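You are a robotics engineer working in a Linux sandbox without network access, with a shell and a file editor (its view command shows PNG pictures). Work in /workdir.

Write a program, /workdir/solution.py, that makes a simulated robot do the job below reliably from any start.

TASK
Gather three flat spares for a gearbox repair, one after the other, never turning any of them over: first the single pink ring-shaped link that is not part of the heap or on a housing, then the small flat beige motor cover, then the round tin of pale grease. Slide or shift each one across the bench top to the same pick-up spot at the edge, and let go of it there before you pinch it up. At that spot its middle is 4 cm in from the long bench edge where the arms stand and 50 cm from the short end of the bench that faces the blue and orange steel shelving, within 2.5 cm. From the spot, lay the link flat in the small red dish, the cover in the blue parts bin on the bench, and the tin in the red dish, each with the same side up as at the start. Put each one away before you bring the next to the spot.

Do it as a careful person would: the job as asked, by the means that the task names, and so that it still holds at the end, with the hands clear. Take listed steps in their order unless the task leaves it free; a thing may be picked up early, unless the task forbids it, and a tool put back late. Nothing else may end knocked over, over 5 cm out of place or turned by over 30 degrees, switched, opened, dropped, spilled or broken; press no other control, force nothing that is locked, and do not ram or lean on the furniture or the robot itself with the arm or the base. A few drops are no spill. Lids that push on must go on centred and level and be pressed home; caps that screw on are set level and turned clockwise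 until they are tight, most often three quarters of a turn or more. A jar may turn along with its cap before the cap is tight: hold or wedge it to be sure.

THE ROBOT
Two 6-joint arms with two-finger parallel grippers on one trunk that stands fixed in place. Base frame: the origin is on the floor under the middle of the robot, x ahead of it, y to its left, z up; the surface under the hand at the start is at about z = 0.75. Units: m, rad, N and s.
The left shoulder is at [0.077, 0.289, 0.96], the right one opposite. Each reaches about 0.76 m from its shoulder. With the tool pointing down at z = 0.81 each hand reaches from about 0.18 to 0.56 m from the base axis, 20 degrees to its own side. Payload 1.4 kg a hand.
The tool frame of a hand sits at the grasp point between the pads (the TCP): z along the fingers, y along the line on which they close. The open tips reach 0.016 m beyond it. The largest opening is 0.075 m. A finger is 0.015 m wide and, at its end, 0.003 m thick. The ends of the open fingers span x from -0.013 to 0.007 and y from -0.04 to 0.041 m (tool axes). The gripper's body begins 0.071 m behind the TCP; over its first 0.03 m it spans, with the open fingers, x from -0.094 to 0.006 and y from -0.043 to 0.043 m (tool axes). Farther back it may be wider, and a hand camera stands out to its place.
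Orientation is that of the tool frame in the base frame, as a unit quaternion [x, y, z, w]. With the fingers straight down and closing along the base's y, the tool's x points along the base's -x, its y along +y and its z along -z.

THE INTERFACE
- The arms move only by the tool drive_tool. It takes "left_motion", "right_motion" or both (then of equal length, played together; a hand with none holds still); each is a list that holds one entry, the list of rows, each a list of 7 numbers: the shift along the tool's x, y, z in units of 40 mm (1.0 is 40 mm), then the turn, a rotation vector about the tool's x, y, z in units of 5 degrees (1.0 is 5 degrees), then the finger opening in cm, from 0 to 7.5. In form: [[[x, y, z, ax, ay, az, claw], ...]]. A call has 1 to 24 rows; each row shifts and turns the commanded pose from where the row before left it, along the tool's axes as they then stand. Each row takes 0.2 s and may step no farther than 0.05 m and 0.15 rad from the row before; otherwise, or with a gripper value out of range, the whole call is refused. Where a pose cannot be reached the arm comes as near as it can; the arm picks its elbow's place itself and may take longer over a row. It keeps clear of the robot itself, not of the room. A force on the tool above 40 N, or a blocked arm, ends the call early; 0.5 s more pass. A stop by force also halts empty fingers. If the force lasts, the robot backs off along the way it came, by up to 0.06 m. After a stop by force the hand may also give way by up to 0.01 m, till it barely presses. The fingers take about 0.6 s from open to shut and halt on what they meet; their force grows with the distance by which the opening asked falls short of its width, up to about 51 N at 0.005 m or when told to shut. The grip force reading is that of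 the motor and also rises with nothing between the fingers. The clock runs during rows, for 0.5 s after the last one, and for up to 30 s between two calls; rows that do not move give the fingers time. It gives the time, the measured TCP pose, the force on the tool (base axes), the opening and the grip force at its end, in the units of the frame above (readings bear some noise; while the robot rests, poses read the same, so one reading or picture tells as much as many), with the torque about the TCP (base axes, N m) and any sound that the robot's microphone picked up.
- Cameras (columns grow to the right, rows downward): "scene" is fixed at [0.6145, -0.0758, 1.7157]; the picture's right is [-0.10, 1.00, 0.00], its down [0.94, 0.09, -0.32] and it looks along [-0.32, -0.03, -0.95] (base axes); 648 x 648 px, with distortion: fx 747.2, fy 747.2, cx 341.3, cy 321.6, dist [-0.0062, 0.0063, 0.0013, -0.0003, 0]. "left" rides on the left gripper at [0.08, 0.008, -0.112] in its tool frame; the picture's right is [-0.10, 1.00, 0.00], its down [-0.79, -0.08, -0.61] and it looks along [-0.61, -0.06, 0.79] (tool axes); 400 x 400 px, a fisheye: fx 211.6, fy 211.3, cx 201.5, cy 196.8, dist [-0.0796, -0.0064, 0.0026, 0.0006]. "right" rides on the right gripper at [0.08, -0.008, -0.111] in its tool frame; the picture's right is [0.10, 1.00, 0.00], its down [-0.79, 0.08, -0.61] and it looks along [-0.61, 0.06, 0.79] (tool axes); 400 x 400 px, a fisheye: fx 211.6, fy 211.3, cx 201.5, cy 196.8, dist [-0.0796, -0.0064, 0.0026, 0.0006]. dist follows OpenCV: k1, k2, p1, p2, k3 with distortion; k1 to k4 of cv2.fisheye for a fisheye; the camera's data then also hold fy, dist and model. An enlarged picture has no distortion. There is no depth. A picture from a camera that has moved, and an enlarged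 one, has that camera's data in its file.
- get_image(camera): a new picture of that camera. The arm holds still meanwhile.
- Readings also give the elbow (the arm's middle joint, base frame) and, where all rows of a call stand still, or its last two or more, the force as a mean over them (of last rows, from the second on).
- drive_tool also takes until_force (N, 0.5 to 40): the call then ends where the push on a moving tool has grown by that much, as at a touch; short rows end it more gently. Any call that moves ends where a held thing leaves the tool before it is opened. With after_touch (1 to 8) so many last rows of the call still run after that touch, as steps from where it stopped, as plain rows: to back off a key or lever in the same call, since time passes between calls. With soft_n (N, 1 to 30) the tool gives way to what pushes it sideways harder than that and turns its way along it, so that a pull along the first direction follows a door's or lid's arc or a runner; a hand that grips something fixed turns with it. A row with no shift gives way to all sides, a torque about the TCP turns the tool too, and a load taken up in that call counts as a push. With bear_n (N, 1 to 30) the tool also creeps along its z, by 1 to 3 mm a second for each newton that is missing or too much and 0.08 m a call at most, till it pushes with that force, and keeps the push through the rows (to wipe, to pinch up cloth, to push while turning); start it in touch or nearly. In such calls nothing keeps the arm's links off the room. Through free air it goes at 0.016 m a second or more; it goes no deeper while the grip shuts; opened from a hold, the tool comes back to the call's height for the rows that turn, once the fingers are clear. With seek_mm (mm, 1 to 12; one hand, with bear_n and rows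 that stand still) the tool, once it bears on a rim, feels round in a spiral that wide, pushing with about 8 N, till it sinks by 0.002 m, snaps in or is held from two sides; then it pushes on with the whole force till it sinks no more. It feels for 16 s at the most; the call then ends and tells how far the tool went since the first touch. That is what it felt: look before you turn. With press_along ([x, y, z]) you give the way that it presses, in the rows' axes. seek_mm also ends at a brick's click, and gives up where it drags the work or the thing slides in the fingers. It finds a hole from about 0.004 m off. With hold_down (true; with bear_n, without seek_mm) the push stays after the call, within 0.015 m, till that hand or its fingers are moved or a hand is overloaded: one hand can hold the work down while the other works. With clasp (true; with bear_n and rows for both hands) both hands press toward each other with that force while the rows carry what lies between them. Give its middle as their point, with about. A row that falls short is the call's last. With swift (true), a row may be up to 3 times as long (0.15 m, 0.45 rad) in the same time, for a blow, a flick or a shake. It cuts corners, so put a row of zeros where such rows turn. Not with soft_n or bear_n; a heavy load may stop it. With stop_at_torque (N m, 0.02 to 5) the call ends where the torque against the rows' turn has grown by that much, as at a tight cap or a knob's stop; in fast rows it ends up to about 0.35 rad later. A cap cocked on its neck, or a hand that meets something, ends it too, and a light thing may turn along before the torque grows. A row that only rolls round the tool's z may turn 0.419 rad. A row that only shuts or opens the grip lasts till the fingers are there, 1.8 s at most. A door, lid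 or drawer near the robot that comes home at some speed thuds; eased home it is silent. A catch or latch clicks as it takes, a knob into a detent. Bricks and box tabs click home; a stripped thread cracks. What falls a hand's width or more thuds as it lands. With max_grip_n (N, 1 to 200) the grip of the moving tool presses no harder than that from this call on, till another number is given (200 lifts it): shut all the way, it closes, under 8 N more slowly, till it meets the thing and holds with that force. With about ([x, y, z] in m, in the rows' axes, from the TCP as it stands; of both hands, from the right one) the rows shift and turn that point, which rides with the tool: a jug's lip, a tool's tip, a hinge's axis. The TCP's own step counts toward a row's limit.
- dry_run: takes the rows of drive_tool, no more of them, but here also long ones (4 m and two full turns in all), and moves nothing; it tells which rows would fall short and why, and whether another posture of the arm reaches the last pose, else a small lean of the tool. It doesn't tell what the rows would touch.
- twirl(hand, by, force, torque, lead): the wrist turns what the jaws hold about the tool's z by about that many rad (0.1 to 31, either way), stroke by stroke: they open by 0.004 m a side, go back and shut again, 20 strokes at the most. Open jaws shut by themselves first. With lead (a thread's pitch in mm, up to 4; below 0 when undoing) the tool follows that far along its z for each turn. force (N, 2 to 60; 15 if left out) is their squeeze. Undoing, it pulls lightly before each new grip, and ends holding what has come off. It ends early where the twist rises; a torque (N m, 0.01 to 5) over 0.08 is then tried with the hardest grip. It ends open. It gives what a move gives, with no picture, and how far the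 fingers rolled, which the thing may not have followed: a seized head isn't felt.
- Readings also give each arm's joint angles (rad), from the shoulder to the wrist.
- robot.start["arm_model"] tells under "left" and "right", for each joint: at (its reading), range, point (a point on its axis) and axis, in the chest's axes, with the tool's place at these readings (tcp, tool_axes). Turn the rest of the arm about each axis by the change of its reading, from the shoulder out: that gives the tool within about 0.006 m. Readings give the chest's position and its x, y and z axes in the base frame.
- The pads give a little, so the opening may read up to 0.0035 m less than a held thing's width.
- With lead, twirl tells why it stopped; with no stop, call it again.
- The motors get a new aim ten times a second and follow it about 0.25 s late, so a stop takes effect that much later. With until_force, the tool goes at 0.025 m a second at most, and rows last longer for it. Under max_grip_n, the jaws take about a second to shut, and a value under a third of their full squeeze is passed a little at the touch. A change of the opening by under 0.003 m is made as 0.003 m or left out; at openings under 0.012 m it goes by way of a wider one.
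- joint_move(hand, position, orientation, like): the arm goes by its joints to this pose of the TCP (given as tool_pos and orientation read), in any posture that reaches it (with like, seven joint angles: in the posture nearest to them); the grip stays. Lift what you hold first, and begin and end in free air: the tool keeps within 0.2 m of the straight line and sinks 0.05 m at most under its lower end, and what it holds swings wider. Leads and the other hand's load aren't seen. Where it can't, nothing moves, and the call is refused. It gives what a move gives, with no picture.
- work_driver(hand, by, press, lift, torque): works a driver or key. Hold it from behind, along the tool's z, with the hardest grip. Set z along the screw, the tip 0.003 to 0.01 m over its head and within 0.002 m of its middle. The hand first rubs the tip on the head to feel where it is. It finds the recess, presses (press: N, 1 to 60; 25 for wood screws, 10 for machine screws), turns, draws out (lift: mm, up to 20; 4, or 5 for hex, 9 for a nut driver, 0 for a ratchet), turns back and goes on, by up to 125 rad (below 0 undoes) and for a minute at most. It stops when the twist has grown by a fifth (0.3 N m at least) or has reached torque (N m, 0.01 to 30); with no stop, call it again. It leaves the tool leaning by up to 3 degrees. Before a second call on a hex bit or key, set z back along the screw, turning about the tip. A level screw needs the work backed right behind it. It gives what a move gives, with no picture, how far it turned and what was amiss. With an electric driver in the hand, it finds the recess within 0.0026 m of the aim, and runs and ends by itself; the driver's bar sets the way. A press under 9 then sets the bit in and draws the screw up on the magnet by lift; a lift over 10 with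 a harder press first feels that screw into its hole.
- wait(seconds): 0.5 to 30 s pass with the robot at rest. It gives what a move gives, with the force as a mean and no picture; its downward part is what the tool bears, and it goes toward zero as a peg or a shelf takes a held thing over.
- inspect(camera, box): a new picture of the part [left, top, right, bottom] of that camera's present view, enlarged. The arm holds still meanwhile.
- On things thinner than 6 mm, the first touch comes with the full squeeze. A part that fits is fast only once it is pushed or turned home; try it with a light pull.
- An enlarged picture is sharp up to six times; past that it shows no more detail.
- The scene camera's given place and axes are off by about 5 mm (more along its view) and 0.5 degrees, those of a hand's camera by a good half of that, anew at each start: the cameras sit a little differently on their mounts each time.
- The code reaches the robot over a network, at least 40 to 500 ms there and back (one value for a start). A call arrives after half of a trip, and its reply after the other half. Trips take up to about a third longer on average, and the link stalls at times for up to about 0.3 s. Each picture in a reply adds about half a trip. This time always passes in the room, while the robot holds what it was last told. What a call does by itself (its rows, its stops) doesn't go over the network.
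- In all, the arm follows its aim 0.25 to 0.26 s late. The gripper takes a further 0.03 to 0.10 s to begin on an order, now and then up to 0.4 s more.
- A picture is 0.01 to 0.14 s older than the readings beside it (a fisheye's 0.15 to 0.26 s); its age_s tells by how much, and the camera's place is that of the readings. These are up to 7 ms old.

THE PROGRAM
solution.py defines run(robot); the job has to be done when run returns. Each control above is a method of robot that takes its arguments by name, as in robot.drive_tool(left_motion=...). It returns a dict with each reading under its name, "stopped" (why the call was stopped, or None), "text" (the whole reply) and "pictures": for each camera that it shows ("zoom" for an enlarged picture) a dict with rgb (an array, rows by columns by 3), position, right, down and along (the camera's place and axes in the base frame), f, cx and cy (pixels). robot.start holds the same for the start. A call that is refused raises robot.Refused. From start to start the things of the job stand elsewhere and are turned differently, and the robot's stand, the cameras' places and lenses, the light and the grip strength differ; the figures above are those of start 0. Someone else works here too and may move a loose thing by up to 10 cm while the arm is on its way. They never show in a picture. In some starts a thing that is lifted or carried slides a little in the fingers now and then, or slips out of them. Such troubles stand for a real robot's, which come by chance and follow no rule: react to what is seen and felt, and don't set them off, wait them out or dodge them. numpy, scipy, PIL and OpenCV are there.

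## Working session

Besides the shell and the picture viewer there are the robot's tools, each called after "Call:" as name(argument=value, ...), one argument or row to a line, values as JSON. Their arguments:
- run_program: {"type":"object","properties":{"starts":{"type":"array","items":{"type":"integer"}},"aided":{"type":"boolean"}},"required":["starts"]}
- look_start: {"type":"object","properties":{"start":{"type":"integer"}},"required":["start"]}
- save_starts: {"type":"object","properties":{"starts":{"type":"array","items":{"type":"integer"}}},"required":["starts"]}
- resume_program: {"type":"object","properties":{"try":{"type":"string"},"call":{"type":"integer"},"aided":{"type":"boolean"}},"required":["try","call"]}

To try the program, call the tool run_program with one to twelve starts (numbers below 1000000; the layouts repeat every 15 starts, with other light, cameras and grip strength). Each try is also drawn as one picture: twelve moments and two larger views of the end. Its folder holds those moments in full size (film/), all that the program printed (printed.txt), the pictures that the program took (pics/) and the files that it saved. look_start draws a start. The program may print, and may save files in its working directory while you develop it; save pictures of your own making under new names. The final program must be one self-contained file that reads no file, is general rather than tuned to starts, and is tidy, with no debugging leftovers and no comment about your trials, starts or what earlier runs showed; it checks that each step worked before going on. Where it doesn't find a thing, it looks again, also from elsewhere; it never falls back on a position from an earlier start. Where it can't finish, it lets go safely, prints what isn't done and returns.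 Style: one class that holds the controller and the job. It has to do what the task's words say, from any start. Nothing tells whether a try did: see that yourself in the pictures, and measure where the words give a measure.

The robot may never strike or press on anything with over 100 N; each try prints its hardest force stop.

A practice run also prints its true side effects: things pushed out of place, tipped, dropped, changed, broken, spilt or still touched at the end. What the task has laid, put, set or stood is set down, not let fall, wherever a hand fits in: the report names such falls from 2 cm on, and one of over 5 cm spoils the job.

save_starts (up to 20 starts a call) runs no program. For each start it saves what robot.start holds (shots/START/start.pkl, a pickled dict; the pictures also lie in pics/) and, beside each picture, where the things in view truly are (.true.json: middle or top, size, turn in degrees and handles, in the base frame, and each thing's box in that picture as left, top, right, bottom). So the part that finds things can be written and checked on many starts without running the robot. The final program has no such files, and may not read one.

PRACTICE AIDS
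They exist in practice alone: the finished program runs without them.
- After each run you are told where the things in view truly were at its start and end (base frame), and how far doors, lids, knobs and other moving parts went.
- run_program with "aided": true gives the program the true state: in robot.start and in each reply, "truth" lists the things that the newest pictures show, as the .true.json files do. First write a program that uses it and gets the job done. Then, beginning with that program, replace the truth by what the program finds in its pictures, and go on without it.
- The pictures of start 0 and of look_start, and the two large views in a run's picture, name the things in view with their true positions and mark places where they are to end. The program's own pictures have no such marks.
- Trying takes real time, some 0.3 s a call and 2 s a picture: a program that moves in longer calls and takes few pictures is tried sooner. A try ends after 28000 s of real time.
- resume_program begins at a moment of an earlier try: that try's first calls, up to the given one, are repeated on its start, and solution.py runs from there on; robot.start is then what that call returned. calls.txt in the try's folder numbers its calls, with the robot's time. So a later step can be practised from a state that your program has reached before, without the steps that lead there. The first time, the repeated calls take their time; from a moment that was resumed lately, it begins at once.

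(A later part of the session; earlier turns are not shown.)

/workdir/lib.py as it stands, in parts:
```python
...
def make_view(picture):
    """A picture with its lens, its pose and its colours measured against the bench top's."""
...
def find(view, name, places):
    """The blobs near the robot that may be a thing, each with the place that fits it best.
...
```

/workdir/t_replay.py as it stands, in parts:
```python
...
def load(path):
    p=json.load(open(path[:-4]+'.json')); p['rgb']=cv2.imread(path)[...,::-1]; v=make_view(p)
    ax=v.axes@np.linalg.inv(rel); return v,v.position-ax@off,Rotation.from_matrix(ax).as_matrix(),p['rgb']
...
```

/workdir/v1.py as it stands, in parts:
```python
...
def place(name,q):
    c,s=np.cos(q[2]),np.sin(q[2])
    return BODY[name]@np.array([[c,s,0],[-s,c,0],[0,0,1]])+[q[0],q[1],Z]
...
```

```bash
cd /workdir && cat p3_job.py
```

```text
# ---------------------------------------------------------------- the controller and the job

class SpareGatherer:
    """Drives both arms through the job. A step that fails raises RuntimeError."""

    def __init__(self, robot):
        self.robot = robot
        self.readings = robot.start
        self.places = {}
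        self.first_sides = {}
        self.set_down = set()
        self.doubtful_grips = []
        self.edge = None
        self.spot = None
        self.arms = {hand: SimpleNamespace(
            shape=arm_shape(robot.start["arm_model"][hand], robot.start["chest position"]),
            command=self.tool(hand), opening=FULL_OPENING, parked=False, unsure=False,
            shift=np.zeros(3), turn=np.eye(3), camera=self.stated_camera(hand), mount=np.zeros(3)) for hand in SIDES}

    # ------------------------------------------------------------ the job

    def run(self):
        gathered = set()
        try:
            self.prepare()
            for name, container in ORDER:
                self.gather(name, container)
                gathered.add(name)
        except Exception as trouble:
            print(f"Cannot go on: {trouble}.")
        for hand in SIDES:
            try:
                self.withdraw(hand)
            except (RuntimeError, self.robot.Refused) as trouble:
                print(f"The {hand} hand could not withdraw: {trouble}.")
        for name, container in ORDER:
            done = name in gathered and self.is_in(name, container)
            print(f"The {name} {'lies' if done else 'is NOT put away'} in the {container}.")
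            if done and self.places[name][4] != self.first_sides[name]:
                print(f"The {name} does NOT have the same side up as at the start.")

    def prepare(self):
        """Map the bench, calibrate both hands against the map and find the pick-up spot."""
        self.withdraw(*SIDES)
        first_views = [self.survey()[0], *self.calibrate("left"), *self.calibrate("right")]
        self.edge = self.search("the long edge", find_long_edge, first_views)
        corner = self.search("the short end", lambda views: find_corner(views, self.edge), [])
        inward, along = edge_axes(self.edge)
        self.spot = np.r_[corner + SPOT_FROM_EDGE * inward + SPOT_FROM_END * along, BENCH_Z]

    def gather(self, name, container):
        """Put one spare away by way of the spot; after a mishap, go on from wherever it lies."""
        slid, self.doubtful_grips = False, []
        for steps_left in range(STEPS_PER_SPARE, -1, -1):
            try:
                self.withdraw(*SIDES)
                self.locate({name, container} | THINGS.keys() - self.places.keys())
                if self.is_in(name, container):
                    return
                self.set_down.discard(name)
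                if steps_left and slid and distance(self.places[name], self.spot) < SPOT_TOLERANCE:
                    self.put_away(name, container)
                elif steps_left:
                    slid = self.slide_to_spot(name, container)
            except (RuntimeError, self.robot.Refused) as trouble:
                print(f"Trouble with the {name}: {trouble}.")
                slid = False
        raise RuntimeError(f"the {name} did not get into the {container}")

    def is_in(self, name, container):
        return name in self.places and container_at(self.places[name], self.places) == container

    def slide_to_spot(self, name, container):
        """Slide a spare over the bench to the spot and let go of it; gives False if that took a rescue grip."""
        grip = self.hover_over(name, lambda: self.plan_slide(name, container))
        self.pinch(name, grip)
        hand, arm, (bend, end) = grip.hand, self.arms[grip.hand], grip.path
        end = poses_over(self.spot, end[3:4], end[4], grip.held)[0]
        poses = [*between(grip.pose, bend, 0.016), *between(bend, end, 0.016)]
        floor = self.pose(hand)[2] - arm.shift[2]
        self.move(hand, [raised(self.pose(hand), -0.001)])
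        for count, pose in enumerate(poses + [end] * 4, 1 - len(poses)):
            self.drag(hand, pose, floor + arm.shift[2])
            self.places[name] = at_height(under_hand(self.pose(hand), grip.held), BENCH_Z)
            self.check_hold(name, grip)
            if count % 5 == 0:
                self.aligned_view(hand, carried=name)
            if count >= 0 and distance(self.pose(hand), end) < 0.003:
                break
        if grip.hooks:
            self.doubtful_grips.append(grip)
        else:
            self.release(hand, SLIDE_PLAY)
        return grip.opening == THINGS[name].opening

    def put_away(self, name, container):
        """Pinch a spare up from the spot and set it down in its container."""
        grip = self.hover_over(name, lambda: self.plan_transfer(name, container, self.places[name], {}))
        if distance(self.places[name], self.spot) > SPOT_TOLERANCE + 0.004:
            raise RuntimeError("it is no longer at the spot")
        hand = grip.hand
        self.pinch(name, grip)
        try:
            goal = self.bring_over(name, container, grip)
            self.land(hand, goal)
            self.check_hold(name, grip)
        except RuntimeError:
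            if self.holds(name, grip):
                self.carry(name, grip, raised(grip.pose, CARRY_ROOM))
            raise
        self.places[name] = under_hand(self.pose(hand), grip.held)
        self.release(hand, RELEASE_PLAY)
        self.set_down.add(name)
        self.move(hand, [at_height(self.aim(hand), BENCH_Z + THINGS[container].height + HOVER)])
        self.note(self.aligned_view(hand, carried=name), name)

    def bring_over(self, name, container, grip):
        """Carry a spare over its container, as the cameras see it from there; gives the pose for setting down."""
        for _ in range(4):
            goal, before = self.plan_release(name, container, grip).pose, dict(self.places)
            self.carry(name, grip, raised(goal, THINGS[container].height + CARRY_ROOM - FLOOR_THICKNESS))
            view, seen = self.look_round(grip.hand, carried=name)
            if container not in {*seen, *view.landmarks}:
                raise RuntimeError(f"the {container} is not under the hand")
            if not has_moved(container, before[container], self.places[container], 0.003):
                return goal
        raise RuntimeError(f"the {container} does not stay in its place")

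    def hover_over(self, name, plan):
        """Hover over a spare with a grip that fits what the cameras see from there, and give that grip."""
        for _ in range(4):
            grip = plan()
            if grip is None:
                raise RuntimeError("no hand can get at it")
            before = dict(self.places)
            self.travel(grip.hand, raised(grip.pose, HOVER), grip.opening)
            if not (self.note(self.look_round(grip.hand)[0], name) or grip.blind):
                self.doubtful_grips.append(grip)
                raise RuntimeError("the hand's camera does not see it")
            if not any(has_moved(other, place, self.places[other], 0.006) for other, place in before.items()):
                grip.pose = pinch_pose(name, self.places[name], *grip.pose[3:])
                return grip
        raise RuntimeError("things do not stay in their places")

    def pinch(self, name, grip):
        """Lower the open fingers round a spare, check by the hand's camera where it lies, and shut them on it."""
        hand, thing = grip.hand, THINGS[name]
        self.doubtful_grips.append(grip)
        self.land(hand, self.plan_approach(name, grip), feel=False)
        for leeway in (1, 1, 1.3, 1.6):
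            self.land(hand, grip.pose, feel=thing.tip_height == 0)
            if thing.tip_height == 0:
                self.calibrate_by_touch(hand, grip.pose[2])
            before = self.places[name]
            there = grip.blind or grip.hooks or self.note(self.hand_view(hand), name)
            if not there or has_moved(name, before, self.places[name], 0.009):
                raise RuntimeError("it is not between the fingers")
            grip.pose = pinch_pose(name, self.places[name], *grip.pose[3:])
            miss = in_hand(self.pose(hand), grip.pose)[:2]
            if np.all(np.abs(miss) < leeway * np.array(thing.leeway)):
                self.set_opening(hand, 0, max_grip_n=thing.grip)
                self.check_hold(name, grip)
                grip.held[0] += in_hand(self.pose(hand), grip.pose)[0]
                self.doubtful_grips.pop()
                return
            self.move(hand, [raised(self.pose(hand), 0.022)], step=0.01)
        raise RuntimeError("the fingers do not come down round it")

    def carry(self, name, grip, goal):
        """Carry a spare to a pose, no higher than the things on the way ask for."""
        hand = grip.hand
        try:
            self.move(hand, self.plan_carry(name, grip, goal), step=0.016, rest=1)
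            self.check_hold(name, grip)
        finally:
            self.places[name] = at_height(under_hand(self.pose(hand), grip.held), BENCH_Z)

    def holds(self, name, grip):
        return grip.hooks or THINGS[name].size[1] - 0.006 < self.gap(grip.hand) < grip.opening - 0.007

    def check_hold(self, name, grip):
        if not self.holds(name, grip):
            raise RuntimeError("the fingers do not hold it")

    def release(self, hand, play):
        """Ease the push off, open the fingers by some play and lift them; the joints' lag turns round on the way up.

        Fingers that then cannot open further are wedged in a container: they go back down and open less.
        """
        gap = self.gap(hand)
        for opening in (gap + play, gap + play / 2):
            pose, lag = self.pose(hand), np.clip(self.lag(hand), -FREE_LAG, FREE_LAG)
            self.move(hand, [pose])
            self.set_opening(hand, opening)
            self.move(hand, [raised(pose - lag / 2, up) for up in (0.003, HOVER)], step=0.01)
            self.set_opening(hand, opening + 0.012)
            if self.gap(hand) > self.arms[hand].opening - 0.004:
                return
            self.lower(hand, pose, feel=True)
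        raise RuntimeError(f"the {hand} hand's fingers are wedged")

    def withdraw(self, *hands):
        """Set down whatever the hands still hold, wherever they meet a surface, and park them."""
        for hand in hands:
            if self.arms[hand].opening == 0 and self.gap(hand) > 0.005:
                self.lower(hand, at_height(self.pose(hand), BENCH_Z), feel=True, depth=0.06)
                self.release(hand, RELEASE_PLAY)
            self.park(hand)

    # ------------------------------------------------------------ planning

    def others(self, name):
        return {other: place for other, place in self.places.items() if other != name}

    def risks(self, hand, poses, name, gap, held=None, rise=HOVER):
        """For each pose, a cost for coming near other things, the robot's plate or the arm's limits."""
        arm = self.arms[hand]
        costs = strain(arm, poses, rise)
        able = costs < 2 * RISK_LIMIT
        if able.any():
            points = outline(poses[able], name, gap, held)
            room = room_for(poses[able], points, self.others(name))
            plate = prism_distance(points[..., 0] - arm.shift[0] - PLATE_FRONT, points[..., 2] - PLATE_TOP).min(axis=1)
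            costs[able] += shortfall(room, 0.012, 0.005) + shortfall(room, 0.03, 0.04) + shortfall(plate, 0.024, 0.005)
        return np.where(able, costs, np.inf)

    def grips(self, name, place, sliding=False):
        """The ways to take hold of a spare, the best first; for sliding, they need not be square to its sides."""
        thing, grips = THINGS[name], []
        for skew in SLIGHT_SKEWS if sliding and name != "tin" else (0,):
            turns = YAWS if name == "tin" else (skew, skew + np.pi)
            grips += self.rate_grips(name, place, thing.opening, turns, thing.leans, 10 * skew ** 2)
        if sliding and thing.rescue and distance(place, self.spot) > 0.03:
            grips += self.rate_grips(name, place, *thing.rescue, RESCUE_COST)
        return sorted(grips, key=lambda grip: grip.cost)

    def rate_grips(self, name, place, opening, turns, leans, base_cost):
        """The feasible grips of either hand at each turn and lean.

        Those that were tried without sure success cost more, and so do blind ones, which hide the spare from
        the hand's camera behind a wall.
        """
        thing = THINGS[name]
        yaws = wrap(place[3] + place[4] * thing.twist + np.array(turns))
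        poses = np.array([pinch_pose(name, place, yaw, lean) for yaw in yaws for lean in leans])
        blinds = room_for(poses, at_poses(poses, SIGHT_LINE), self.others(name)) < 0.003
        for hand in SIDES:
            risks = self.risks(hand, poses, name, opening)
            costs = base_cost + risks + BLIND_COST * blinds + thing.lean_cost * poses[:, 4] ** 2
            for tried in self.doubtful_grips:
                if tried.hand == hand and tried.opening == opening:
                    costs += 1.5 * (np.linalg.norm(wrap(poses - tried.pose) * [10, 10, 0, 1, 2], axis=1) < 0.4)
            for pose, risk, blind, cost in zip(poses, risks, blinds, costs):
                if risk < RISK_LIMIT:
                    yield SimpleNamespace(hand=hand, pose=pose, held=in_hand(pose, place), opening=opening,
                                          hooks=opening == 0, blind=blind, cost=cost)

    def plan_approach(self, name, grip):
        """The pose just over a spare to come down to; aside, if the fingers might land on something next to it."""
        thing = THINGS[name]
        shifts = np.vstack([by * heading(YAWS) for by in (0, 0.006, 0.012)])
        poses = raised(grip.pose, thing.height - thing.tip_height + 0.008) + np.pad(shifts, ((0, 0), (0, 3)))
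        room = room_for(poses, outline(poses, name, grip.opening, None), self.others(name))
        return poses[np.argmin(shortfall(room, 0.015, 0.005) + 20 * np.hypot(*shifts.T))]

    def plan_release(self, name, container, grip):
        """The best pose for setting a held spare down in a container, leaving room for the spares to come."""
        box, place, thing = THINGS[container], self.places[container], THINGS[name]
        slack = (np.array(box.foot) - thing.size[1]) / 2 - WALL_THICKNESS
        grid = [(x * slack[0], y * slack[1], FLOOR_THICKNESS)
                for x in np.linspace(-0.9, 0.9, 17) for y in np.linspace(-0.8, 0.8, 7)]
        poses = poses_over(put(np.array(grid), place), wrap(place[3] + YAWS), grip.pose[4], grip.held)
        gap = thing.size[1] + RELEASE_PLAY
        costs = self.risks(grip.hand, poses, name, gap, grip.held, box.height + HOVER)
        good = costs <= costs.min() + RISK_LIMIT
        poses, costs = poses[good], costs[good]
        costs += shortfall(room_for(poses, outline(poses, name, gap, None), {container: place}), 0.005, 0.001)
        for later, home in ORDER[ORDER.index((name, container)) + 1:]:
< truncated lines 280-377 >
...:
        """An enlarged scene view of a thing and some bench top round it."""
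        container = container_at(place, self.places)
        if container and not THINGS[name].hollow:
            name, place = container, self.places[container]
        box = box_round(view, place[:3], 0.7 * THINGS[name].size[0] + 0.04)
        return self.scene_view(self.robot.inspect(camera="scene", box=box)["pictures"]["zoom"])

    def scene_view(self, picture):
        """A view from above, in which all that is colourless along the arms counts as hidden."""
        view, start = make_view(picture), self.robot.start
        for hand in SIDES:
            angles = self.readings[f"{hand}_joint angles"]
            joints = joint_points(start["arm_model"][hand], start["chest position"], angles)
            for inner, outer in zip(joints[2:], joints[3:]):
                link = np.vstack([inner + JOINT_BULK, outer + JOINT_BULK])
                view.hidden |= spanned_by(view, link) & (view.tint < 0.3)
        return view

    def candidates(self, view, name):
        """The blobs that may be a thing; those in easy reach and near its last place come first.

        A blob belongs to the thing that covers it best, and a spare that was set down has a head start.
        """
        blobs = [blob for blob in find(view, name, self.places)
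                 if all(overlap(view, other, place, blob) + 0.3 * (other in self.set_down) < blob.overlap
                        for other, place in self.others(name).items())]
        for blob in blobs:
            reach = min(distance(blob.place, arm.shape.base) for arm in self.arms.values()) - THINGS[name].size[0] / 2
            away = distance(blob.place, self.places[name]) if name in self.places else abs(blob.place[1]) - 0.18
            blob.score = blob.overlap - 2 * max(reach - 0.53, 0) - 2 * max(away - 0.13, 0)
        return sorted((blob for blob in blobs if blob.score > 0.45), key=lambda blob: -blob.score)

    def still_there(self, view, name, blob, slack):
        """Whether a blob shows a thing at the place that is known."""
        if name not in self.places:
            return False
        return (not has_moved(name, blob.place, self.places[name], slack)
                or overlap(view, name, self.places[name], blob) > blob.overlap - 0.03)

    def note(self, view, name, slack=0.0):
        """Whether a thing surely shows in a view; its place is taken from there unless it is within the slack."""
        for blob in self.candidates(view, name):
            if slack and self.still_there(view, name, blob, slack):
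                return True
            if blob.sure:
                self.update(name, blob.place)
                return True
        return False

    def update(self, name, place):
        """Give a thing a new place; a container takes along what lies in it."""
        for other in self.others(name):
            if self.is_in(other, name):
                old = self.places[name]
                yaw = old[3] + wrap(2 * (place[3] - old[3])) / 2
                self.places[other] = under_hand(np.r_[place[:3], yaw], in_hand(old, self.places[other]))
        self.places[name] = place
        self.first_sides.setdefault(name, place[4])

    def locate(self, names):
        """Find things from above, or else with the hands' cameras; what was set down may lie hidden."""
        missing = names - self.set_down - self.survey()[1]
        if missing:
            missing -= self.survey()[1]
        views = self.hand_views()
        while missing and (view := next(views, None)):
            missing = {other for other in missing if not self.note(view, other)}
        if missing:
            raise RuntimeError(f"the {' and the '.join(missing)} cannot be seen")

    def search(self, what, finder, views):
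        """Add views from the hands until a finder gives a part of the bench."""
        more_views = self.hand_views()
        while not views or (found := finder(views)) is None:
            views.append(next(more_views, None))
            if views[-1] is None:
                raise RuntimeError(f"{what} of the bench is not in sight")
        return found

    def look_round(self, hand, carried=None):
        """Note what has moved, from above and from a hand; gives the hand's view and the things in sight."""
        seen = self.survey(carried)[1]
        view = self.aligned_view(hand, carried)
        for name, place in self.others(carried).items():
            near = distance(place, view.position) < THINGS[name].size[0] / 2 + 0.15
            if near and (THINGS[name].hollow or name not in seen) and self.note(view, name, 0.004):
                seen.add(name)
        return view, seen

    def hand_views(self):
        """Views of the bench from several poses of either hand."""
        for hand in sorted(SIDES, key=SIDES.get):
            for pose in (OVERVIEW_POSE, *LOOK_POSES):
                self.travel(hand, self.mirrored(hand, pose), FULL_OPENING)
                yield self.aligned_view(hand)

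    def hand_view(self, hand):
        """A hand camera's view, set into the map by the readings and the calibration."""
        arm = self.arms[hand]
        view = make_view(self.robot.get_image(camera=hand)["pictures"][hand])
        position, axes = self.tool(hand)
        view.position = position + axes @ (arm.camera + arm.mount)
        tip = position + axes @ TIP_IN_TOOL
        fingers = tip + finger_points(self.gap(hand) + 0.004) @ (axes @ HAND_TO_TOOL).T
        view.white[spanned_by(view, fingers)] = np.nan
        move_view(view, tip, arm.shift, arm.turn)
        return view

    def aligned_view(self, hand, carried=None, error=FINE_ERROR):
        """A hand camera's view fitted to the map by landmarks; the hand's calibration is corrected by that fit."""
        arm, view, pivot = self.arms[hand], self.hand_view(hand), self.pose(hand)[:3]
        places = {name: place for name, place in self.others(carried).items()
                  if THINGS[name].hollow or not container_at(place, self.places)}
        shift, turn, view.landmarks = fit_camera(view, pivot, places, self.edge, error)
        move_view(view, pivot, shift, turn)
        arm.shift, arm.turn = arm.shift + shift, turn @ arm.turn
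        return view

    def calibrate(self, hand):
        """Find how a hand's camera sits and how far its readings are from the map; gives two fitted views."""
        arm, views = self.arms[hand], []
        for pose in LOOK_POSES:
            self.travel(hand, self.mirrored(hand, pose), FULL_OPENING)
            if not arm.mount.any():
                self.measure_mount(hand)
            before = arm.shift, arm.turn
            view = self.aligned_view(hand, error=FINE_ERROR if views else RAW_ERROR)
            if len(view.landmarks) >= 3:
                views.append(view)
            else:
                arm.shift, arm.turn = before
            if len(views) == 2:
                return views
        if not views:
            raise RuntimeError(f"the {hand} hand's camera cannot be fitted to the bench")
        return views

    def stated_camera(self, hand):
        """The stated position of a hand's camera in its tool frame."""
        position, axes = self.tool(hand)
        return (self.robot.start["pictures"][hand]["position"] - position) @ axes

    def measure_mount(self, hand):
        """Find from the fingertips in its picture how far a hand's camera is from its stated position."""
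        position, axes = self.tool(hand)
        view = make_view(self.robot.get_image(camera=hand)["pictures"][hand])
        box = box_round(view, position + axes @ TIP_CORNER_IN_TOOL, 0.05)
        view = make_view(self.robot.inspect(camera=hand, box=box)["pictures"]["zoom"])
        arm, camera = self.arms[hand], camera_from_fingertips(view, axes, self.gap(hand))
        if camera is not None and np.linalg.norm(camera - arm.camera) < 0.015:
            arm.mount = camera - arm.camera

    def calibrate_by_touch(self, hand, z):
        """With the fingertips on the bench at a known height, correct their distance from the hand's camera."""
        arm = self.arms[hand]
        sight = arm.turn @ self.tool(hand)[1] @ SIGHT_IN_TOOL
        further = (z - self.pose(hand)[2]) / sight[2]
        arm.shift, arm.mount = arm.shift + further * sight, arm.mount - further / 2 * SIGHT_IN_TOOL

    # ------------------------------------------------------------ moving

    @staticmethod
    def mirrored(hand, pose):
        return pose * [1, SIDES[hand], 1, SIDES[hand], 1]

    def tool(self, hand):
        """The position and the axes of a tool as they are read."""
        return (np.array(self.readings[f"{hand}_tool_pos"], float),
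                Rotation.from_quat(self.readings[f"{hand}_orientation"]).as_matrix())

    def gap(self, hand):
        return self.readings[f"{hand}_finger_gap"]

    def in_map(self, hand, position, axes):
        arm = self.arms[hand]
        yaw, pitch, _ = Rotation.from_matrix(arm.turn @ axes @ HAND_TO_TOOL).as_euler("ZYX")
        return np.r_[position + axes @ TIP_IN_TOOL + arm.shift, yaw, -pitch]

    def pose(self, hand):
        """Where a hand is."""
        return self.in_map(hand, *self.tool(hand))

    def aim(self, hand):
        """Where a hand is told to be."""
        return self.in_map(hand, *self.arms[hand].command)

    def rows_to(self, hand, pose):
        """The rows that take a hand's command to a pose."""
        arm = self.arms[hand]
        position, axes = arm.command
        new_axes = arm.turn.T @ hand_axes(pose) @ HAND_TO_TOOL
        arm.command = (pose[:3] - arm.shift - new_axes @ TIP_IN_TOOL, new_axes)
        shift, turn = arm.command[0] - position, Rotation.from_matrix(axes.T @ new_axes).as_rotvec()
        count = int(max(np.linalg.norm(shift) / MAX_SHIFT, np.linalg.norm(turn) / MAX_TURN)) + 1
        turns = Rotation.from_rotvec(np.outer(np.arange(count) / count, turn)).as_matrix()
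        return [[*(shift / count @ axes @ so_far / 0.04), *(np.degrees(turn / count) / 5)] for so_far in turns]

    def drive(self, hand, rows, **options):
        """Play rows; where they are cut short or out of reach, the command is only roughly known after that."""
        arm = self.arms[hand]
        arm.parked = False
        for first in range(0, len(rows), MAX_ROWS):
            motion = [[float(value) for value in (*row, arm.opening * 100)] for row in rows[first:first + MAX_ROWS]]
            self.readings = self.robot.drive_tool(**{f"{hand}_motion": [motion]}, **options)
            if self.readings["stopped"] or any("out of reach" in key for key in self.readings):
                arm.command, arm.unsure = self.tool(hand), True
                break
        if reason := self.readings["stopped"]:
            self.readings = self.robot.wait(seconds=1)
            raise RuntimeError(f"the {hand} hand stopped ({reason})")

    def move(self, hand, goals, step=0.03, rest=0):
        """Send a hand through poses in straight lines, at a step a row."""
        rows = [row for goal in goals for pose in between(self.aim(hand), goal, step)
                for row in self.rows_to(hand, pose)]
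        self.drive(hand, rows + [[0] * 6] * rest)

    def set_opening(self, hand, opening, **options):
        self.arms[hand].opening = min(opening, FULL_OPENING)
        self.drive(hand, [[0] * 6] * 2, **options)

    def travel(self, hand, goal, opening):
        """Go to a pose with the other arm parked, by way of a height that clears all things."""
        self.park(next(other for other in SIDES if other != hand))
        self.fly(hand, goal, opening)

    def park(self, hand):
        """Take a hand out of the way; a command that is only roughly known is set anew there."""
        arm = self.arms[hand]
        if not arm.parked:
            self.fly(hand, self.mirrored(hand, PARK_POSE), FULL_OPENING)
        if arm.unsure:
            position, axes = arm.command
            self.readings = self.robot.joint_move(
                hand=hand, position=position.tolist(), orientation=Rotation.from_matrix(axes).as_quat().tolist(),
                like=list(self.readings[f"{hand}_joint angles"]))
        arm.parked, arm.unsure = True, False

    def fly(self, hand, goal, opening):
        aim = self.aim(hand)
        if aim[2] < TRAVEL_Z - 0.005:
            self.move(hand, [at_height(aim, max(aim[2], BENCH_Z + HOVER)), aloft(aim)], step=0.02)
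        self.arms[hand].opening = opening
        self.move(hand, [aloft(goal), goal], rest=1)

    def lag(self, hand):
        """How far a hand's aim is ahead of it."""
        return self.aim(hand) - self.pose(hand)

    def drag(self, hand, goal, floor):
        """Go one step over the bench, aiming lower if the hand floats and higher if it rubs too hard."""
        lag = self.lag(hand)
        rubbing = np.hypot(*lag[:2]) - FREE_LAG[0]
        if rubbing > 0.025:
            raise RuntimeError(f"the {hand} hand is held up")
        floating = max(self.pose(hand)[2] - floor - 0.0005, 0) if rubbing < 0.002 else 0
        rise = np.clip(0.25 * rubbing, -0.0005, 0.003) - floating
        z = np.clip(self.aim(hand)[2] + rise, floor - 0.008, floor + 0.008)
        self.move(hand, [np.r_[goal[:2] + np.clip(lag[:2], -FREE_LAG[:2], FREE_LAG[:2]), z, goal[3:]]], step=0.01)

    def lower(self, hand, goal, feel, depth=0.015):
        """Lower a hand to a pose in a narrowing funnel; with feel, go on by up to a depth until it meets something.

        The aim is corrected step by step, as the soft joints lag. Gives the height over the pose at the end.
        """
        stalled = False
        for _ in range(40):
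            pose, lag = self.pose(hand), self.lag(hand)
            height = pose[2] - goal[2]
            touches = stalled and -lag[2] > (TOUCH_LAG if height < LANDING_SLACK else BLOCKED_LAG)
            if touches or (height < 0.002 and not feel):
                return height
            if height < -depth:
                break
            centred = distance(pose, goal) < 0.003 + 0.12 * height or height < 0.004
            down = np.clip(height / 3, 0.003, 0.003 if stalled else 0.012) if centred else 0.001
            aside = np.clip(lag[:2] + 0.6 * (goal - pose)[:2], -MAX_LAG, MAX_LAG)
            self.move(hand, [np.r_[pose[:2] + aside, pose[2] + lag[2] - down, goal[3:]]], step=0.004)
            stalled = centred and pose[2] - self.pose(hand)[2] < 0.4 * down or lag[2] < -MAX_LAG
        raise RuntimeError(f"the {hand} hand does not meet the surface")

    def land(self, hand, goal, feel=True):
        """Lower a hand onto a pose, check that nothing holds it up, and ease the push off."""
        if self.lower(hand, goal, feel) > LANDING_SLACK:
            raise RuntimeError(f"the {hand} hand is held up")
        if self.lag(hand)[2] < -TOUCH_LAG:
            self.move(hand, [at_height(self.aim(hand), self.pose(hand)[2] - 0.003)])


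def run(robot):
    SpareGatherer(robot).run()
```

```bash
cd /workdir && cat judge.py; for s in 1046 1047 1050; do echo "== $s"; grep -n -i "left the tool" runs/048_start$s/calls.txt | cut -c1-420; done; head -5 runs/048_start1046/calls.txt | cut -c1-300
```

```text
"""judge.py RUNDIR... : from the scene pictures of a run, where each spare was seen lying free, against the true spot"""
import sys, json, glob, re, os, numpy as np, cv2
from lib import *
NAME={'crank link':'link','motor cover':'cover','grease tin':'tin','reject dish':'dish','pin bin':'bin'}
def pic(path):
    p=json.load(open(path[:-4]+'.json')); p['rgb']=cv2.imread(path)[...,::-1]; return make_view(p)
for run in sys.argv[1:]:
    s=int(run.rstrip('/').split('start')[-1]); t=json.load(open(f'shots/{s%15}/pics/000_scene.true.json')); t=t if isinstance(t,list) else t['things']
    T={NAME[x['name']]:np.array((x.get('centre') or x['top'])[:2]) for x in t if x['name'] in NAME}
    strip=[x['top'] for x in t if 'strip' in x['name']][0]; spot=np.array([strip[0]-.095,strip[1]-.35])
    files=sorted(glob.glob(run+'/pics/*_scene.png'),key=lambda f:int(os.path.basename(f).split('_')[0]))
    v=pic(files[1]); P={}
    for n in THINGS:
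        b=[b for b in find(v,n,P) if n in T and distance(b.place,T[n])<0.05]
        if b: P[n]=max(b,key=lambda b:b.overlap).place
    offs=np.array([P[n][:2]-T[n] for n in('link','cover','tin') if n in P]); off=np.median(offs,axis=0)
    last={}
    for f in files[1:]:
        v=pic(f)
        for n in('link','cover','tin'):
            for b in find(v,n,{k:P[k] for k in('dish','bin') if k in P}):
                d=b.place[:2]-off-spot
                if b.overlap>0.6 and b.share>0.8 and np.hypot(*d)<0.06 and all(overlap(v,o,np.r_[b.place[:3],a,1],b)<b.overlap for o in('cover','tin') if o!=n for a in(0,.8,1.6,2.4)):
                    last.setdefault(n,[]).append((int(os.path.basename(f).split('_')[0]),int(round(np.hypot(*d)*1000))))
    print(os.path.basename(run.rstrip('/')),'offset spread',np.round(np.ptp(offs,axis=0)*1000).astype(int),' | '.join(f'{n} '+' '.join(f'{d}mm@{c}' for c,d in last.get(n,[])[-3:]) for n in('link','cover','tin')))
== 1046
== 1047
== 1050
1 3.2 s drive_tool
2 6.3 s drive_tool
3 6.5 s get_image
4 6.9 s inspect
5 7.3 s inspect
```

```bash
cd /workdir && sed -n 278,380p p3_job.py
```

```text
        costs += shortfall(room_for(poses, outline(poses, name, gap, None), {container: place}), 0.005, 0.001)
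        for later, home in ORDER[ORDER.index((name, container)) + 1:]:
            if home == container:
                offset = (box.foot[0] - THINGS[later].size[0]) / 2 - WALL_THICKNESS - 0.005
                ends = put(np.array([[offset, 0, FLOOR_THICKNESS], [-offset, 0, FLOOR_THICKNESS]]), place)
                foot = load_outline(poses, name, grip.held)
                room = np.maximum(*[room_for(poses, foot, {later: np.r_[end, 0, 1]}) for end in ends])
                costs += shortfall(room, 0.012, 0.005)
        return SimpleNamespace(pose=poses[costs.argmin()], cost=costs.min())

    def plan_transfer(self, name, container, place, release_costs):
        """The best grip for taking a spare from a place to its container, or None; release_costs is a memo."""
        best = None
        for grip in self.grips(name, place):
            if best and grip.cost >= best.cost:
                break
            key = (grip.hand, grip.pose[4], round(grip.held[0], 4))
            if key not in release_costs:
                release_costs[key] = self.plan_release(name, container, grip).cost
            grip.cost += release_costs[key]
            if best is None or grip.cost < best.cost:
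                best = grip
        return best

    def plan_slide(self, name, container):
        """The best grip, with its path, for sliding a spare to the spot so that it can be put away from there."""
        place, release_costs = self.places[name], {}
        transfers = [self.plan_transfer(name, container, np.r_[self.spot, place[3] + turn, place[4]], release_costs)
                     for turn in YAWS]
        later = np.array([transfer.cost if transfer else np.inf for transfer in transfers])
        options = []
        for grip in self.grips(name, place, sliding=True):
            ends = poses_over(self.spot, grip.pose[3] + YAWS, grip.pose[4], grip.held)
            risks = self.risks(grip.hand, ends, name, grip.opening, grip.held)
            costs = grip.cost + risks + later + 0.2 * np.abs(YAWS)
            options += [(cost, grip, end) for cost, end, risk in zip(costs, ends, risks) if risk < RISK_LIMIT]
        best = None
        for cost, grip, end in sorted(options, key=lambda option: option[0])[:30]:
            if best and cost >= best.cost - 0.5:
                break
            gap = max(grip.opening - SLIDE_PLAY, 0)
            path_cost, path = self.plan_path(
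                grip.pose, end, lambda poses: self.risks(grip.hand, poses, name, gap, grip.held))
            if best is None or cost + path_cost < best.cost:
                best = SimpleNamespace(**{**vars(grip), "cost": cost + path_cost, "path": path})
        return best

    def plan_path(self, start, end, risks_at):
        """The best way over the bench from one pose to another by one bend: its cost, the bend and the end."""
        inward = edge_axes(self.edge)[0]
        aside = heading(np.arctan2(end[0] - start[0], start[1] - end[1]))
        best = (np.inf, None)
        for share, detour in itertools.product((0.5, 0.1, 0.9), DETOURS):
            for turned in (share, 0, 1):
                bend = start + (end - start) * [share, share, share, turned, 0] + np.r_[detour * aside, 0, 0, 0]
                poses = np.vstack([between(start, bend, 0.012), between(bend, end, 0.012)])
                risks = risks_at(poses) + shortfall((poses[:, :2] - self.edge[0, :2]) @ inward, 0.034, 0.005)
                cost = risks.max() + 0.1 * risks.sum() + 0.012 * len(poses)
                if best[1] is None or cost < best[0] - 0.05:
                    best = (cost, np.array([bend, end]))
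            if best[0] < 0.5:
                break
        return best

    def plan_carry(self, name, grip, goal):
        """Poses that bring a spare to a pose, low and over bare bench, rising only over what is in the way."""
        start = self.pose(grip.hand)
        start = np.r_[start[:2], max(start[2], grip.pose[2] + CARRY_ROOM), start[3], goal[4]]
        bystanders = {other: place for other, place in self.others(name).items()
                      if container_at(place, self.places) != dict(ORDER)[name]}

        def risks_at(poses):
            shadow = load_outline(poses, name, grip.held) * [1, 1, 0] + [0, 0, BENCH_Z]
            return strain(self.arms[grip.hand], poses, 0) + shortfall(room_for(poses, shadow, bystanders), 0.03, 0.02)

        bend, end = self.plan_path(start, at_height(goal, start[2]), risks_at)[1]
        poses = np.vstack([start, between(start, bend, 0.012), between(bend, end, 0.012)])
        needed = np.r_[poses[:-1, 2], goal[2]]
        for z in np.arange(start[2], TRAVEL_Z + 0.02, 0.004):
            poses[:, 2] = z
            room = room_for(poses, outline(poses, name, THINGS[name].size[1], grip.held), self.others(name))
            needed = np.where(room < CARRY_ROOM - 0.004, np.maximum(needed, z + 0.004), needed)
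        steps = np.arange(len(poses))
        poses[:, 2] = (needed - 0.012 * np.maximum(np.abs(steps[:, None] - steps) - 1, 0)).max(axis=1)
        return np.vstack([poses, goal])

    # ------------------------------------------------------------ looking

    def survey(self, carried=None):
        """Look at the bench from above and note what has moved; gives the view and the things in sight."""
        view = self.scene_view(self.robot.get_image(camera="scene")["pictures"]["scene"])
        seen = set()
        for name in THINGS:
            for blob in self.candidates(view, name)[:3] if name != carried else ():
                if self.still_there(view, name, blob, 0.002) or self.note(self.close_up(view, name, blob.place), name):
                    seen.add(name)
                    break
        return view, seen

    def close_up(self, view, name, place):
        """An enlarged scene view of a thing and some bench top round it."""
        container = container_at(place, self.places)
        if container and not THINGS[name].hollow:
```

```bash
cd /workdir && cat > trace.py <<'EOF'
"""trace.py RUNDIR... : where the link is seen in each scene picture of a run"""
import sys, json, glob, os, numpy as np, cv2
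from lib import *
def pic(path):
    p=json.load(open(path[:-4]+'.json')); p['rgb']=cv2.imread(path)[...,::-1]; return make_view(p)
for run in sys.argv[1:]:
    files=sorted(glob.glob(run+'/pics/*_scene.png'),key=lambda f:int(os.path.basename(f).split('_')[0]))
    P={}; v=pic(files[1])
    for n in ('dish','bin'):
        b=find(v,n,P)
        if b: P[n]=max(b,key=lambda b:b.overlap).place
    print(run,'dish',np.round(P['dish'][:2],3))
    out=[]
    for f in files[1:16]:
        v=pic(f); b=[b for b in find(v,'link',P) if b.overlap>0.5]
        b=sorted(b,key=lambda b:-b.overlap)[:1]
        out.append(os.path.basename(f).split('_')[0]+':'+(' '.join(f'({x.place[0]:.3f},{x.place[1]:.3f},side{x.place[4]:+.0f})' for x in b) or '-'))
    print('  ',' '.join(out))
EOF
python trace.py runs/048_start1046 runs/048_start1047 runs/048_start1050
```

```text
runs/048_start1046 dish [0.509 0.044]
   004:(0.444,-0.119,side+1) 030:(0.444,-0.119,side+1) 033:- 075:(0.304,-0.100,side+1) 078:- 103:(0.456,0.007,side+1) 107:(0.452,0.012,side-1) 175:(0.311,-0.107,side+1) 180:(0.311,-0.108,side+1) 210:(0.307,-0.099,side+1) 212:- 236:(0.355,-0.021,side+1) 240:(0.355,-0.021,side+1) 274:(0.305,-0.099,side+1) 276:(0.671,-0.081,side+1)
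runs/048_start1047 dish [0.457 0.005]
   004:(0.392,-0.103,side+1) 030:(0.392,-0.103,side+1) 033:- 092:(0.394,-0.099,side+1) 096:- 158:(0.272,-0.056,side+1) 161:- 183:- 209:(0.443,-0.015,side+1) 211:(0.443,-0.015,side+1) 213:(0.443,-0.015,side+1) 249:(0.443,-0.015,side+1) 252:(0.443,-0.015,side+1) 268:(0.443,-0.015,side+1) 291:(0.443,-0.015,side+1)
runs/048_start1050 dish [0.476 0.003]
   004:(0.410,-0.087,side+1) 029:(0.410,-0.087,side+1) 032:- 074:(0.293,-0.111,side+1) 077:- 102:(0.386,-0.077,side+1) 106:(0.384,-0.074,side+1) 145:(0.291,-0.108,side+1) 148:- 168:- 190:(0.483,0.025,side+1) 192:(0.483,0.025,side+1) 194:(0.483,0.025,side+1) 227:(0.483,0.024,side+1) 230:(0.483,0.025,side+1)
```

```bash
cd /workdir && ls runs/048_start1046/pics | tr '\n' ' ' | head -c 3500; echo; cat tile.py
```

```text
000_left.json 000_left.png 000_right.json 000_right.png 000_scene.json 000_scene.png 004_scene.json 004_scene.png 005_zoom.json 005_zoom.png 006_zoom.json 006_zoom.png 007_zoom.json 007_zoom.png 008_zoom.json 008_zoom.png 009_zoom.json 009_zoom.png 011_left.json 011_left.png 012_zoom.json 012_zoom.png 013_left.json 013_left.png 016_left.json 016_left.png 020_right.json 020_right.png 021_zoom.json 021_zoom.png 022_right.json 022_right.png 025_right.json 025_right.png 027_right.json 027_right.png 030_scene.json 030_scene.png 033_scene.json 033_scene.png 034_right.json 034_right.png 049_right.json 049_right.png 059_right.json 059_right.png 066_right.json 066_right.png 075_scene.json 075_scene.png 078_scene.json 078_scene.png 079_left.json 079_left.png 094_left.json 094_left.png 103_scene.json 103_scene.png 104_zoom.json 104_zoom.png 107_scene.json 107_scene.png 108_right.json 108_right.png 126_right.json 126_right.png 141_right.json 141_right.png 146_right.json 146_right.png 153_right.json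 153_right.png 159_right.json 159_right.png 166_right.json 166_right.png 175_scene.json 175_scene.png 176_zoom.json 176_zoom.png 180_scene.json 180_scene.png 181_right.json 181_right.png 196_right.json 196_right.png 201_right.json 201_right.png 210_scene.json 210_scene.png 212_scene.json 212_scene.png 213_left.json 213_left.png 228_left.json 228_left.png 236_scene.json 236_scene.png 237_zoom.json 237_zoom.png 240_scene.json 240_scene.png 241_right.json 241_right.png 254_right.json 254_right.png 259_right.json 259_right.png 265_right.json 265_right.png 274_scene.json 274_scene.png 276_scene.json 276_scene.png 277_left.json 277_left.png 290_left.json 290_left.png 295_scene.json 295_scene.png 296_left.json 296_left.png 313_left.json 313_left.png 316_scene.json 316_scene.png 317_scene.json 317_scene.png 320_scene.json 320_scene.png 321_right.json 321_right.png 332_right.json 332_right.png 338_right.json 338_right.png 345_right.json 345_right.png 353_scene.json 353_scene.png 354_zoom.json 354_zoom.png 356_scene.json 356_scene.png 357_right.json 357_right.png 370_right.json 370_right.png 375_scene.json 375_scene.png 376_right.json 376_right.png 395_right.json 395_right.png 398_scene.json 398_scene.png 399_scene.json 399_scene.png 402_scene.json 402_scene.png 403_left.json 403_left.png 414_left.json 414_left.png 420_left.json 420_left.png 426_left.json 426_left.png 433_left.json 433_left.png 439_left.json 439_left.png 447_scene.json 447_scene.png 448_zoom.json 448_zoom.png 450_scene.json 450_scene.png 451_left.json 451_left.png 462_left.json 462_left.png 466_scene.json 466_scene.png 467_left.json 467_left.png 483_left.json 483_left.png 486_scene.json 486_scene.png 
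import sys,cv2,numpy as np
run=sys.argv[1]; T=[]
for n in sys.argv[2:]:
    im=cv2.imread(f'{run}/pics/{n}.png')
    if 'zoom' not in n and 'scene' not in n: im=im[90:330,80:320]
    im=cv2.resize(im,(320,320),interpolation=cv2.INTER_CUBIC); cv2.putText(im,n,(3,14),0,.5,(0,255,255),1); T.append(im)
while len(T)%4: T.append(T[0]*0)
cv2.imwrite('/tmp/v.png',np.vstack([np.hstack(T[i:i+4]) for i in range(0,len(T),4)]))
```

```bash
cd /workdir && python tile.py runs/048_start1046 005_zoom 006_zoom 049_right 104_zoom 126_right 176_zoom 228_left 237_zoom 254_right 290_left 296_left 313_left
```

```text
(no output)
```

View /tmp/v.png

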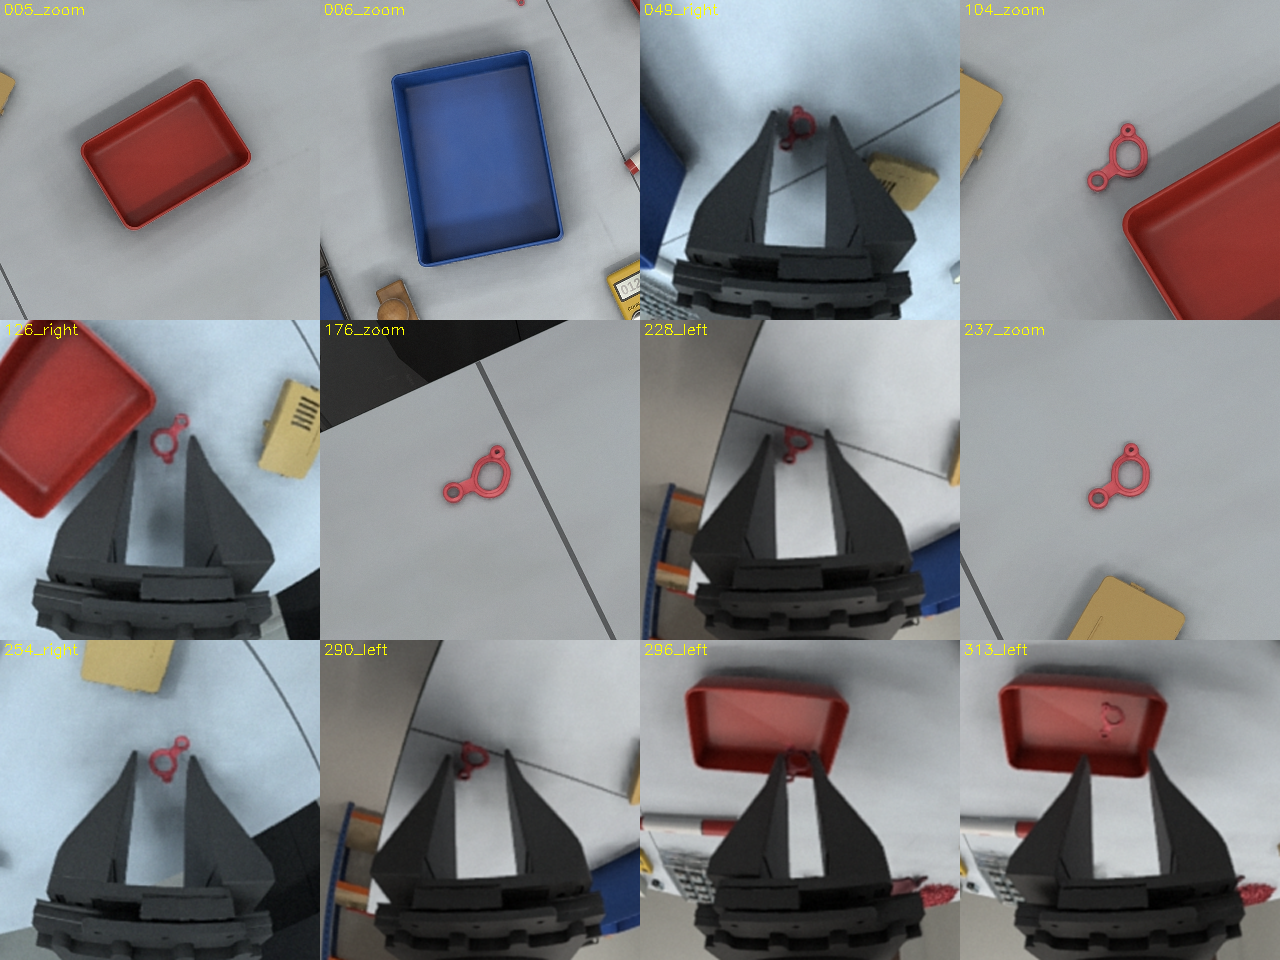

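```bash
cd /workdir && ls runs/048_start1047/pics/*.png | xargs -n1 basename | sed 's/.png//' | tr '\n' ' ' | head -c 1300; echo; awk '$1>=60 && $1<=94 || $1>=176 && $1<=214' runs/048_start1047/calls.txt | tr '\n' ';'
```

```text
000_left 000_right 000_scene 004_scene 005_zoom 006_zoom 007_zoom 008_zoom 009_zoom 011_left 013_zoom 014_left 016_left 020_right 021_zoom 022_right 025_right 027_right 030_scene 033_scene 034_left 048_left 063_left 080_left 092_scene 093_zoom 096_scene 097_right 113_right 128_right 136_right 143_right 149_right 158_scene 159_zoom 161_scene 162_right 179_right 183_scene 184_right 205_right 209_scene 210_zoom 211_scene 213_scene 214_right 224_right 233_right 240_right 249_scene 250_zoom 252_scene 253_right 263_right 268_scene 269_right 289_right 291_scene 292_scene 294_scene 295_right 305_right 313_right 319_right 325_right 333_scene 334_zoom 336_scene 337_right 347_right 350_scene 351_right 368_right 372_scene 
60 73.7 s drive_tool;61 74.6 s drive_tool;62 75.5 s drive_tool;63 76.5 s drive_tool;64 77.4 s drive_tool;65 78.3 s drive_tool;66 79.2 s drive_tool;67 79.4 s get_image;68 81.8 s drive_tool;69 83.1 s drive_tool;70 84.8 s wait;71 87.3 s drive_tool;72 89.1 s wait;73 90.2 s drive_tool;74 95.3 s drive_tool;75 96.3 s joint_move;76 96.5 s get_image;77 97.1 s inspect;78 106.1 s drive_tool;79 106.3 s get_image;80 107.0 s get_image;81 108.9 s drive_tool;82 110.0 s drive_tool;83 111.1 s drive_tool;84 112.0 s drive_tool;85 113.0 s drive_tool;86 114.0 s drive_tool;87 114.9 s drive_tool;88 115.8 s drive_tool;89 116.8 s drive_tool;90 117.7 s drive_tool;91 118.7 s drive_tool;92 119.6 s drive_tool;93 120.6 s drive_tool;94 120.8 s get_image;176 218.1 s drive_tool;177 218.3 s get_image;178 220.3 s drive_tool;179 224.8 s drive_tool;180 225.1 s get_image;181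 225.5 s inspect;182 226.2 s get_image;183 233.1 s drive_tool;184 233.3 s get_image;185 234.1 s get_image;186 235.5 s drive_tool;187 236.4 s drive_tool;188 237.3 s drive_tool;189 238.3 s drive_tool;190 239.2 s drive_tool;191 240.3 s drive_tool;192 241.5 s drive_tool;193 242.4 s drive_tool;194 243.3 s drive_tool;195 243.6 s get_image;196 246.6 s drive_tool;197 247.5 s drive_tool;198 248.7 s drive_tool;199 249.8 s drive_tool;200 250.9 s drive_tool;201 252.2 s drive_tool;202 253.7 s drive_tool;203 253.9 s get_image;204 255.2 s drive_tool;205 256.5 s drive_tool;206 257.6 s drive_tool;207 258.7 s drive_tool;208 259.9 s drive_tool;209 260.0 s get_image;210 261.2 s drive_tool;211 262.1 s drive_tool;212 263.0 s drive_tool;213 264.4 s drive_tool;214 266.1 s drive_tool;
```

```bash
cd /workdir && grep -n wait runs/048_start1047/calls.txt; cmp solution.py final_candidate_4.py && cmp solution.py runs/048_start1047/solution.py && echo same
```

```text
70:70 84.8 s wait
72:72 89.1 s wait
same
```

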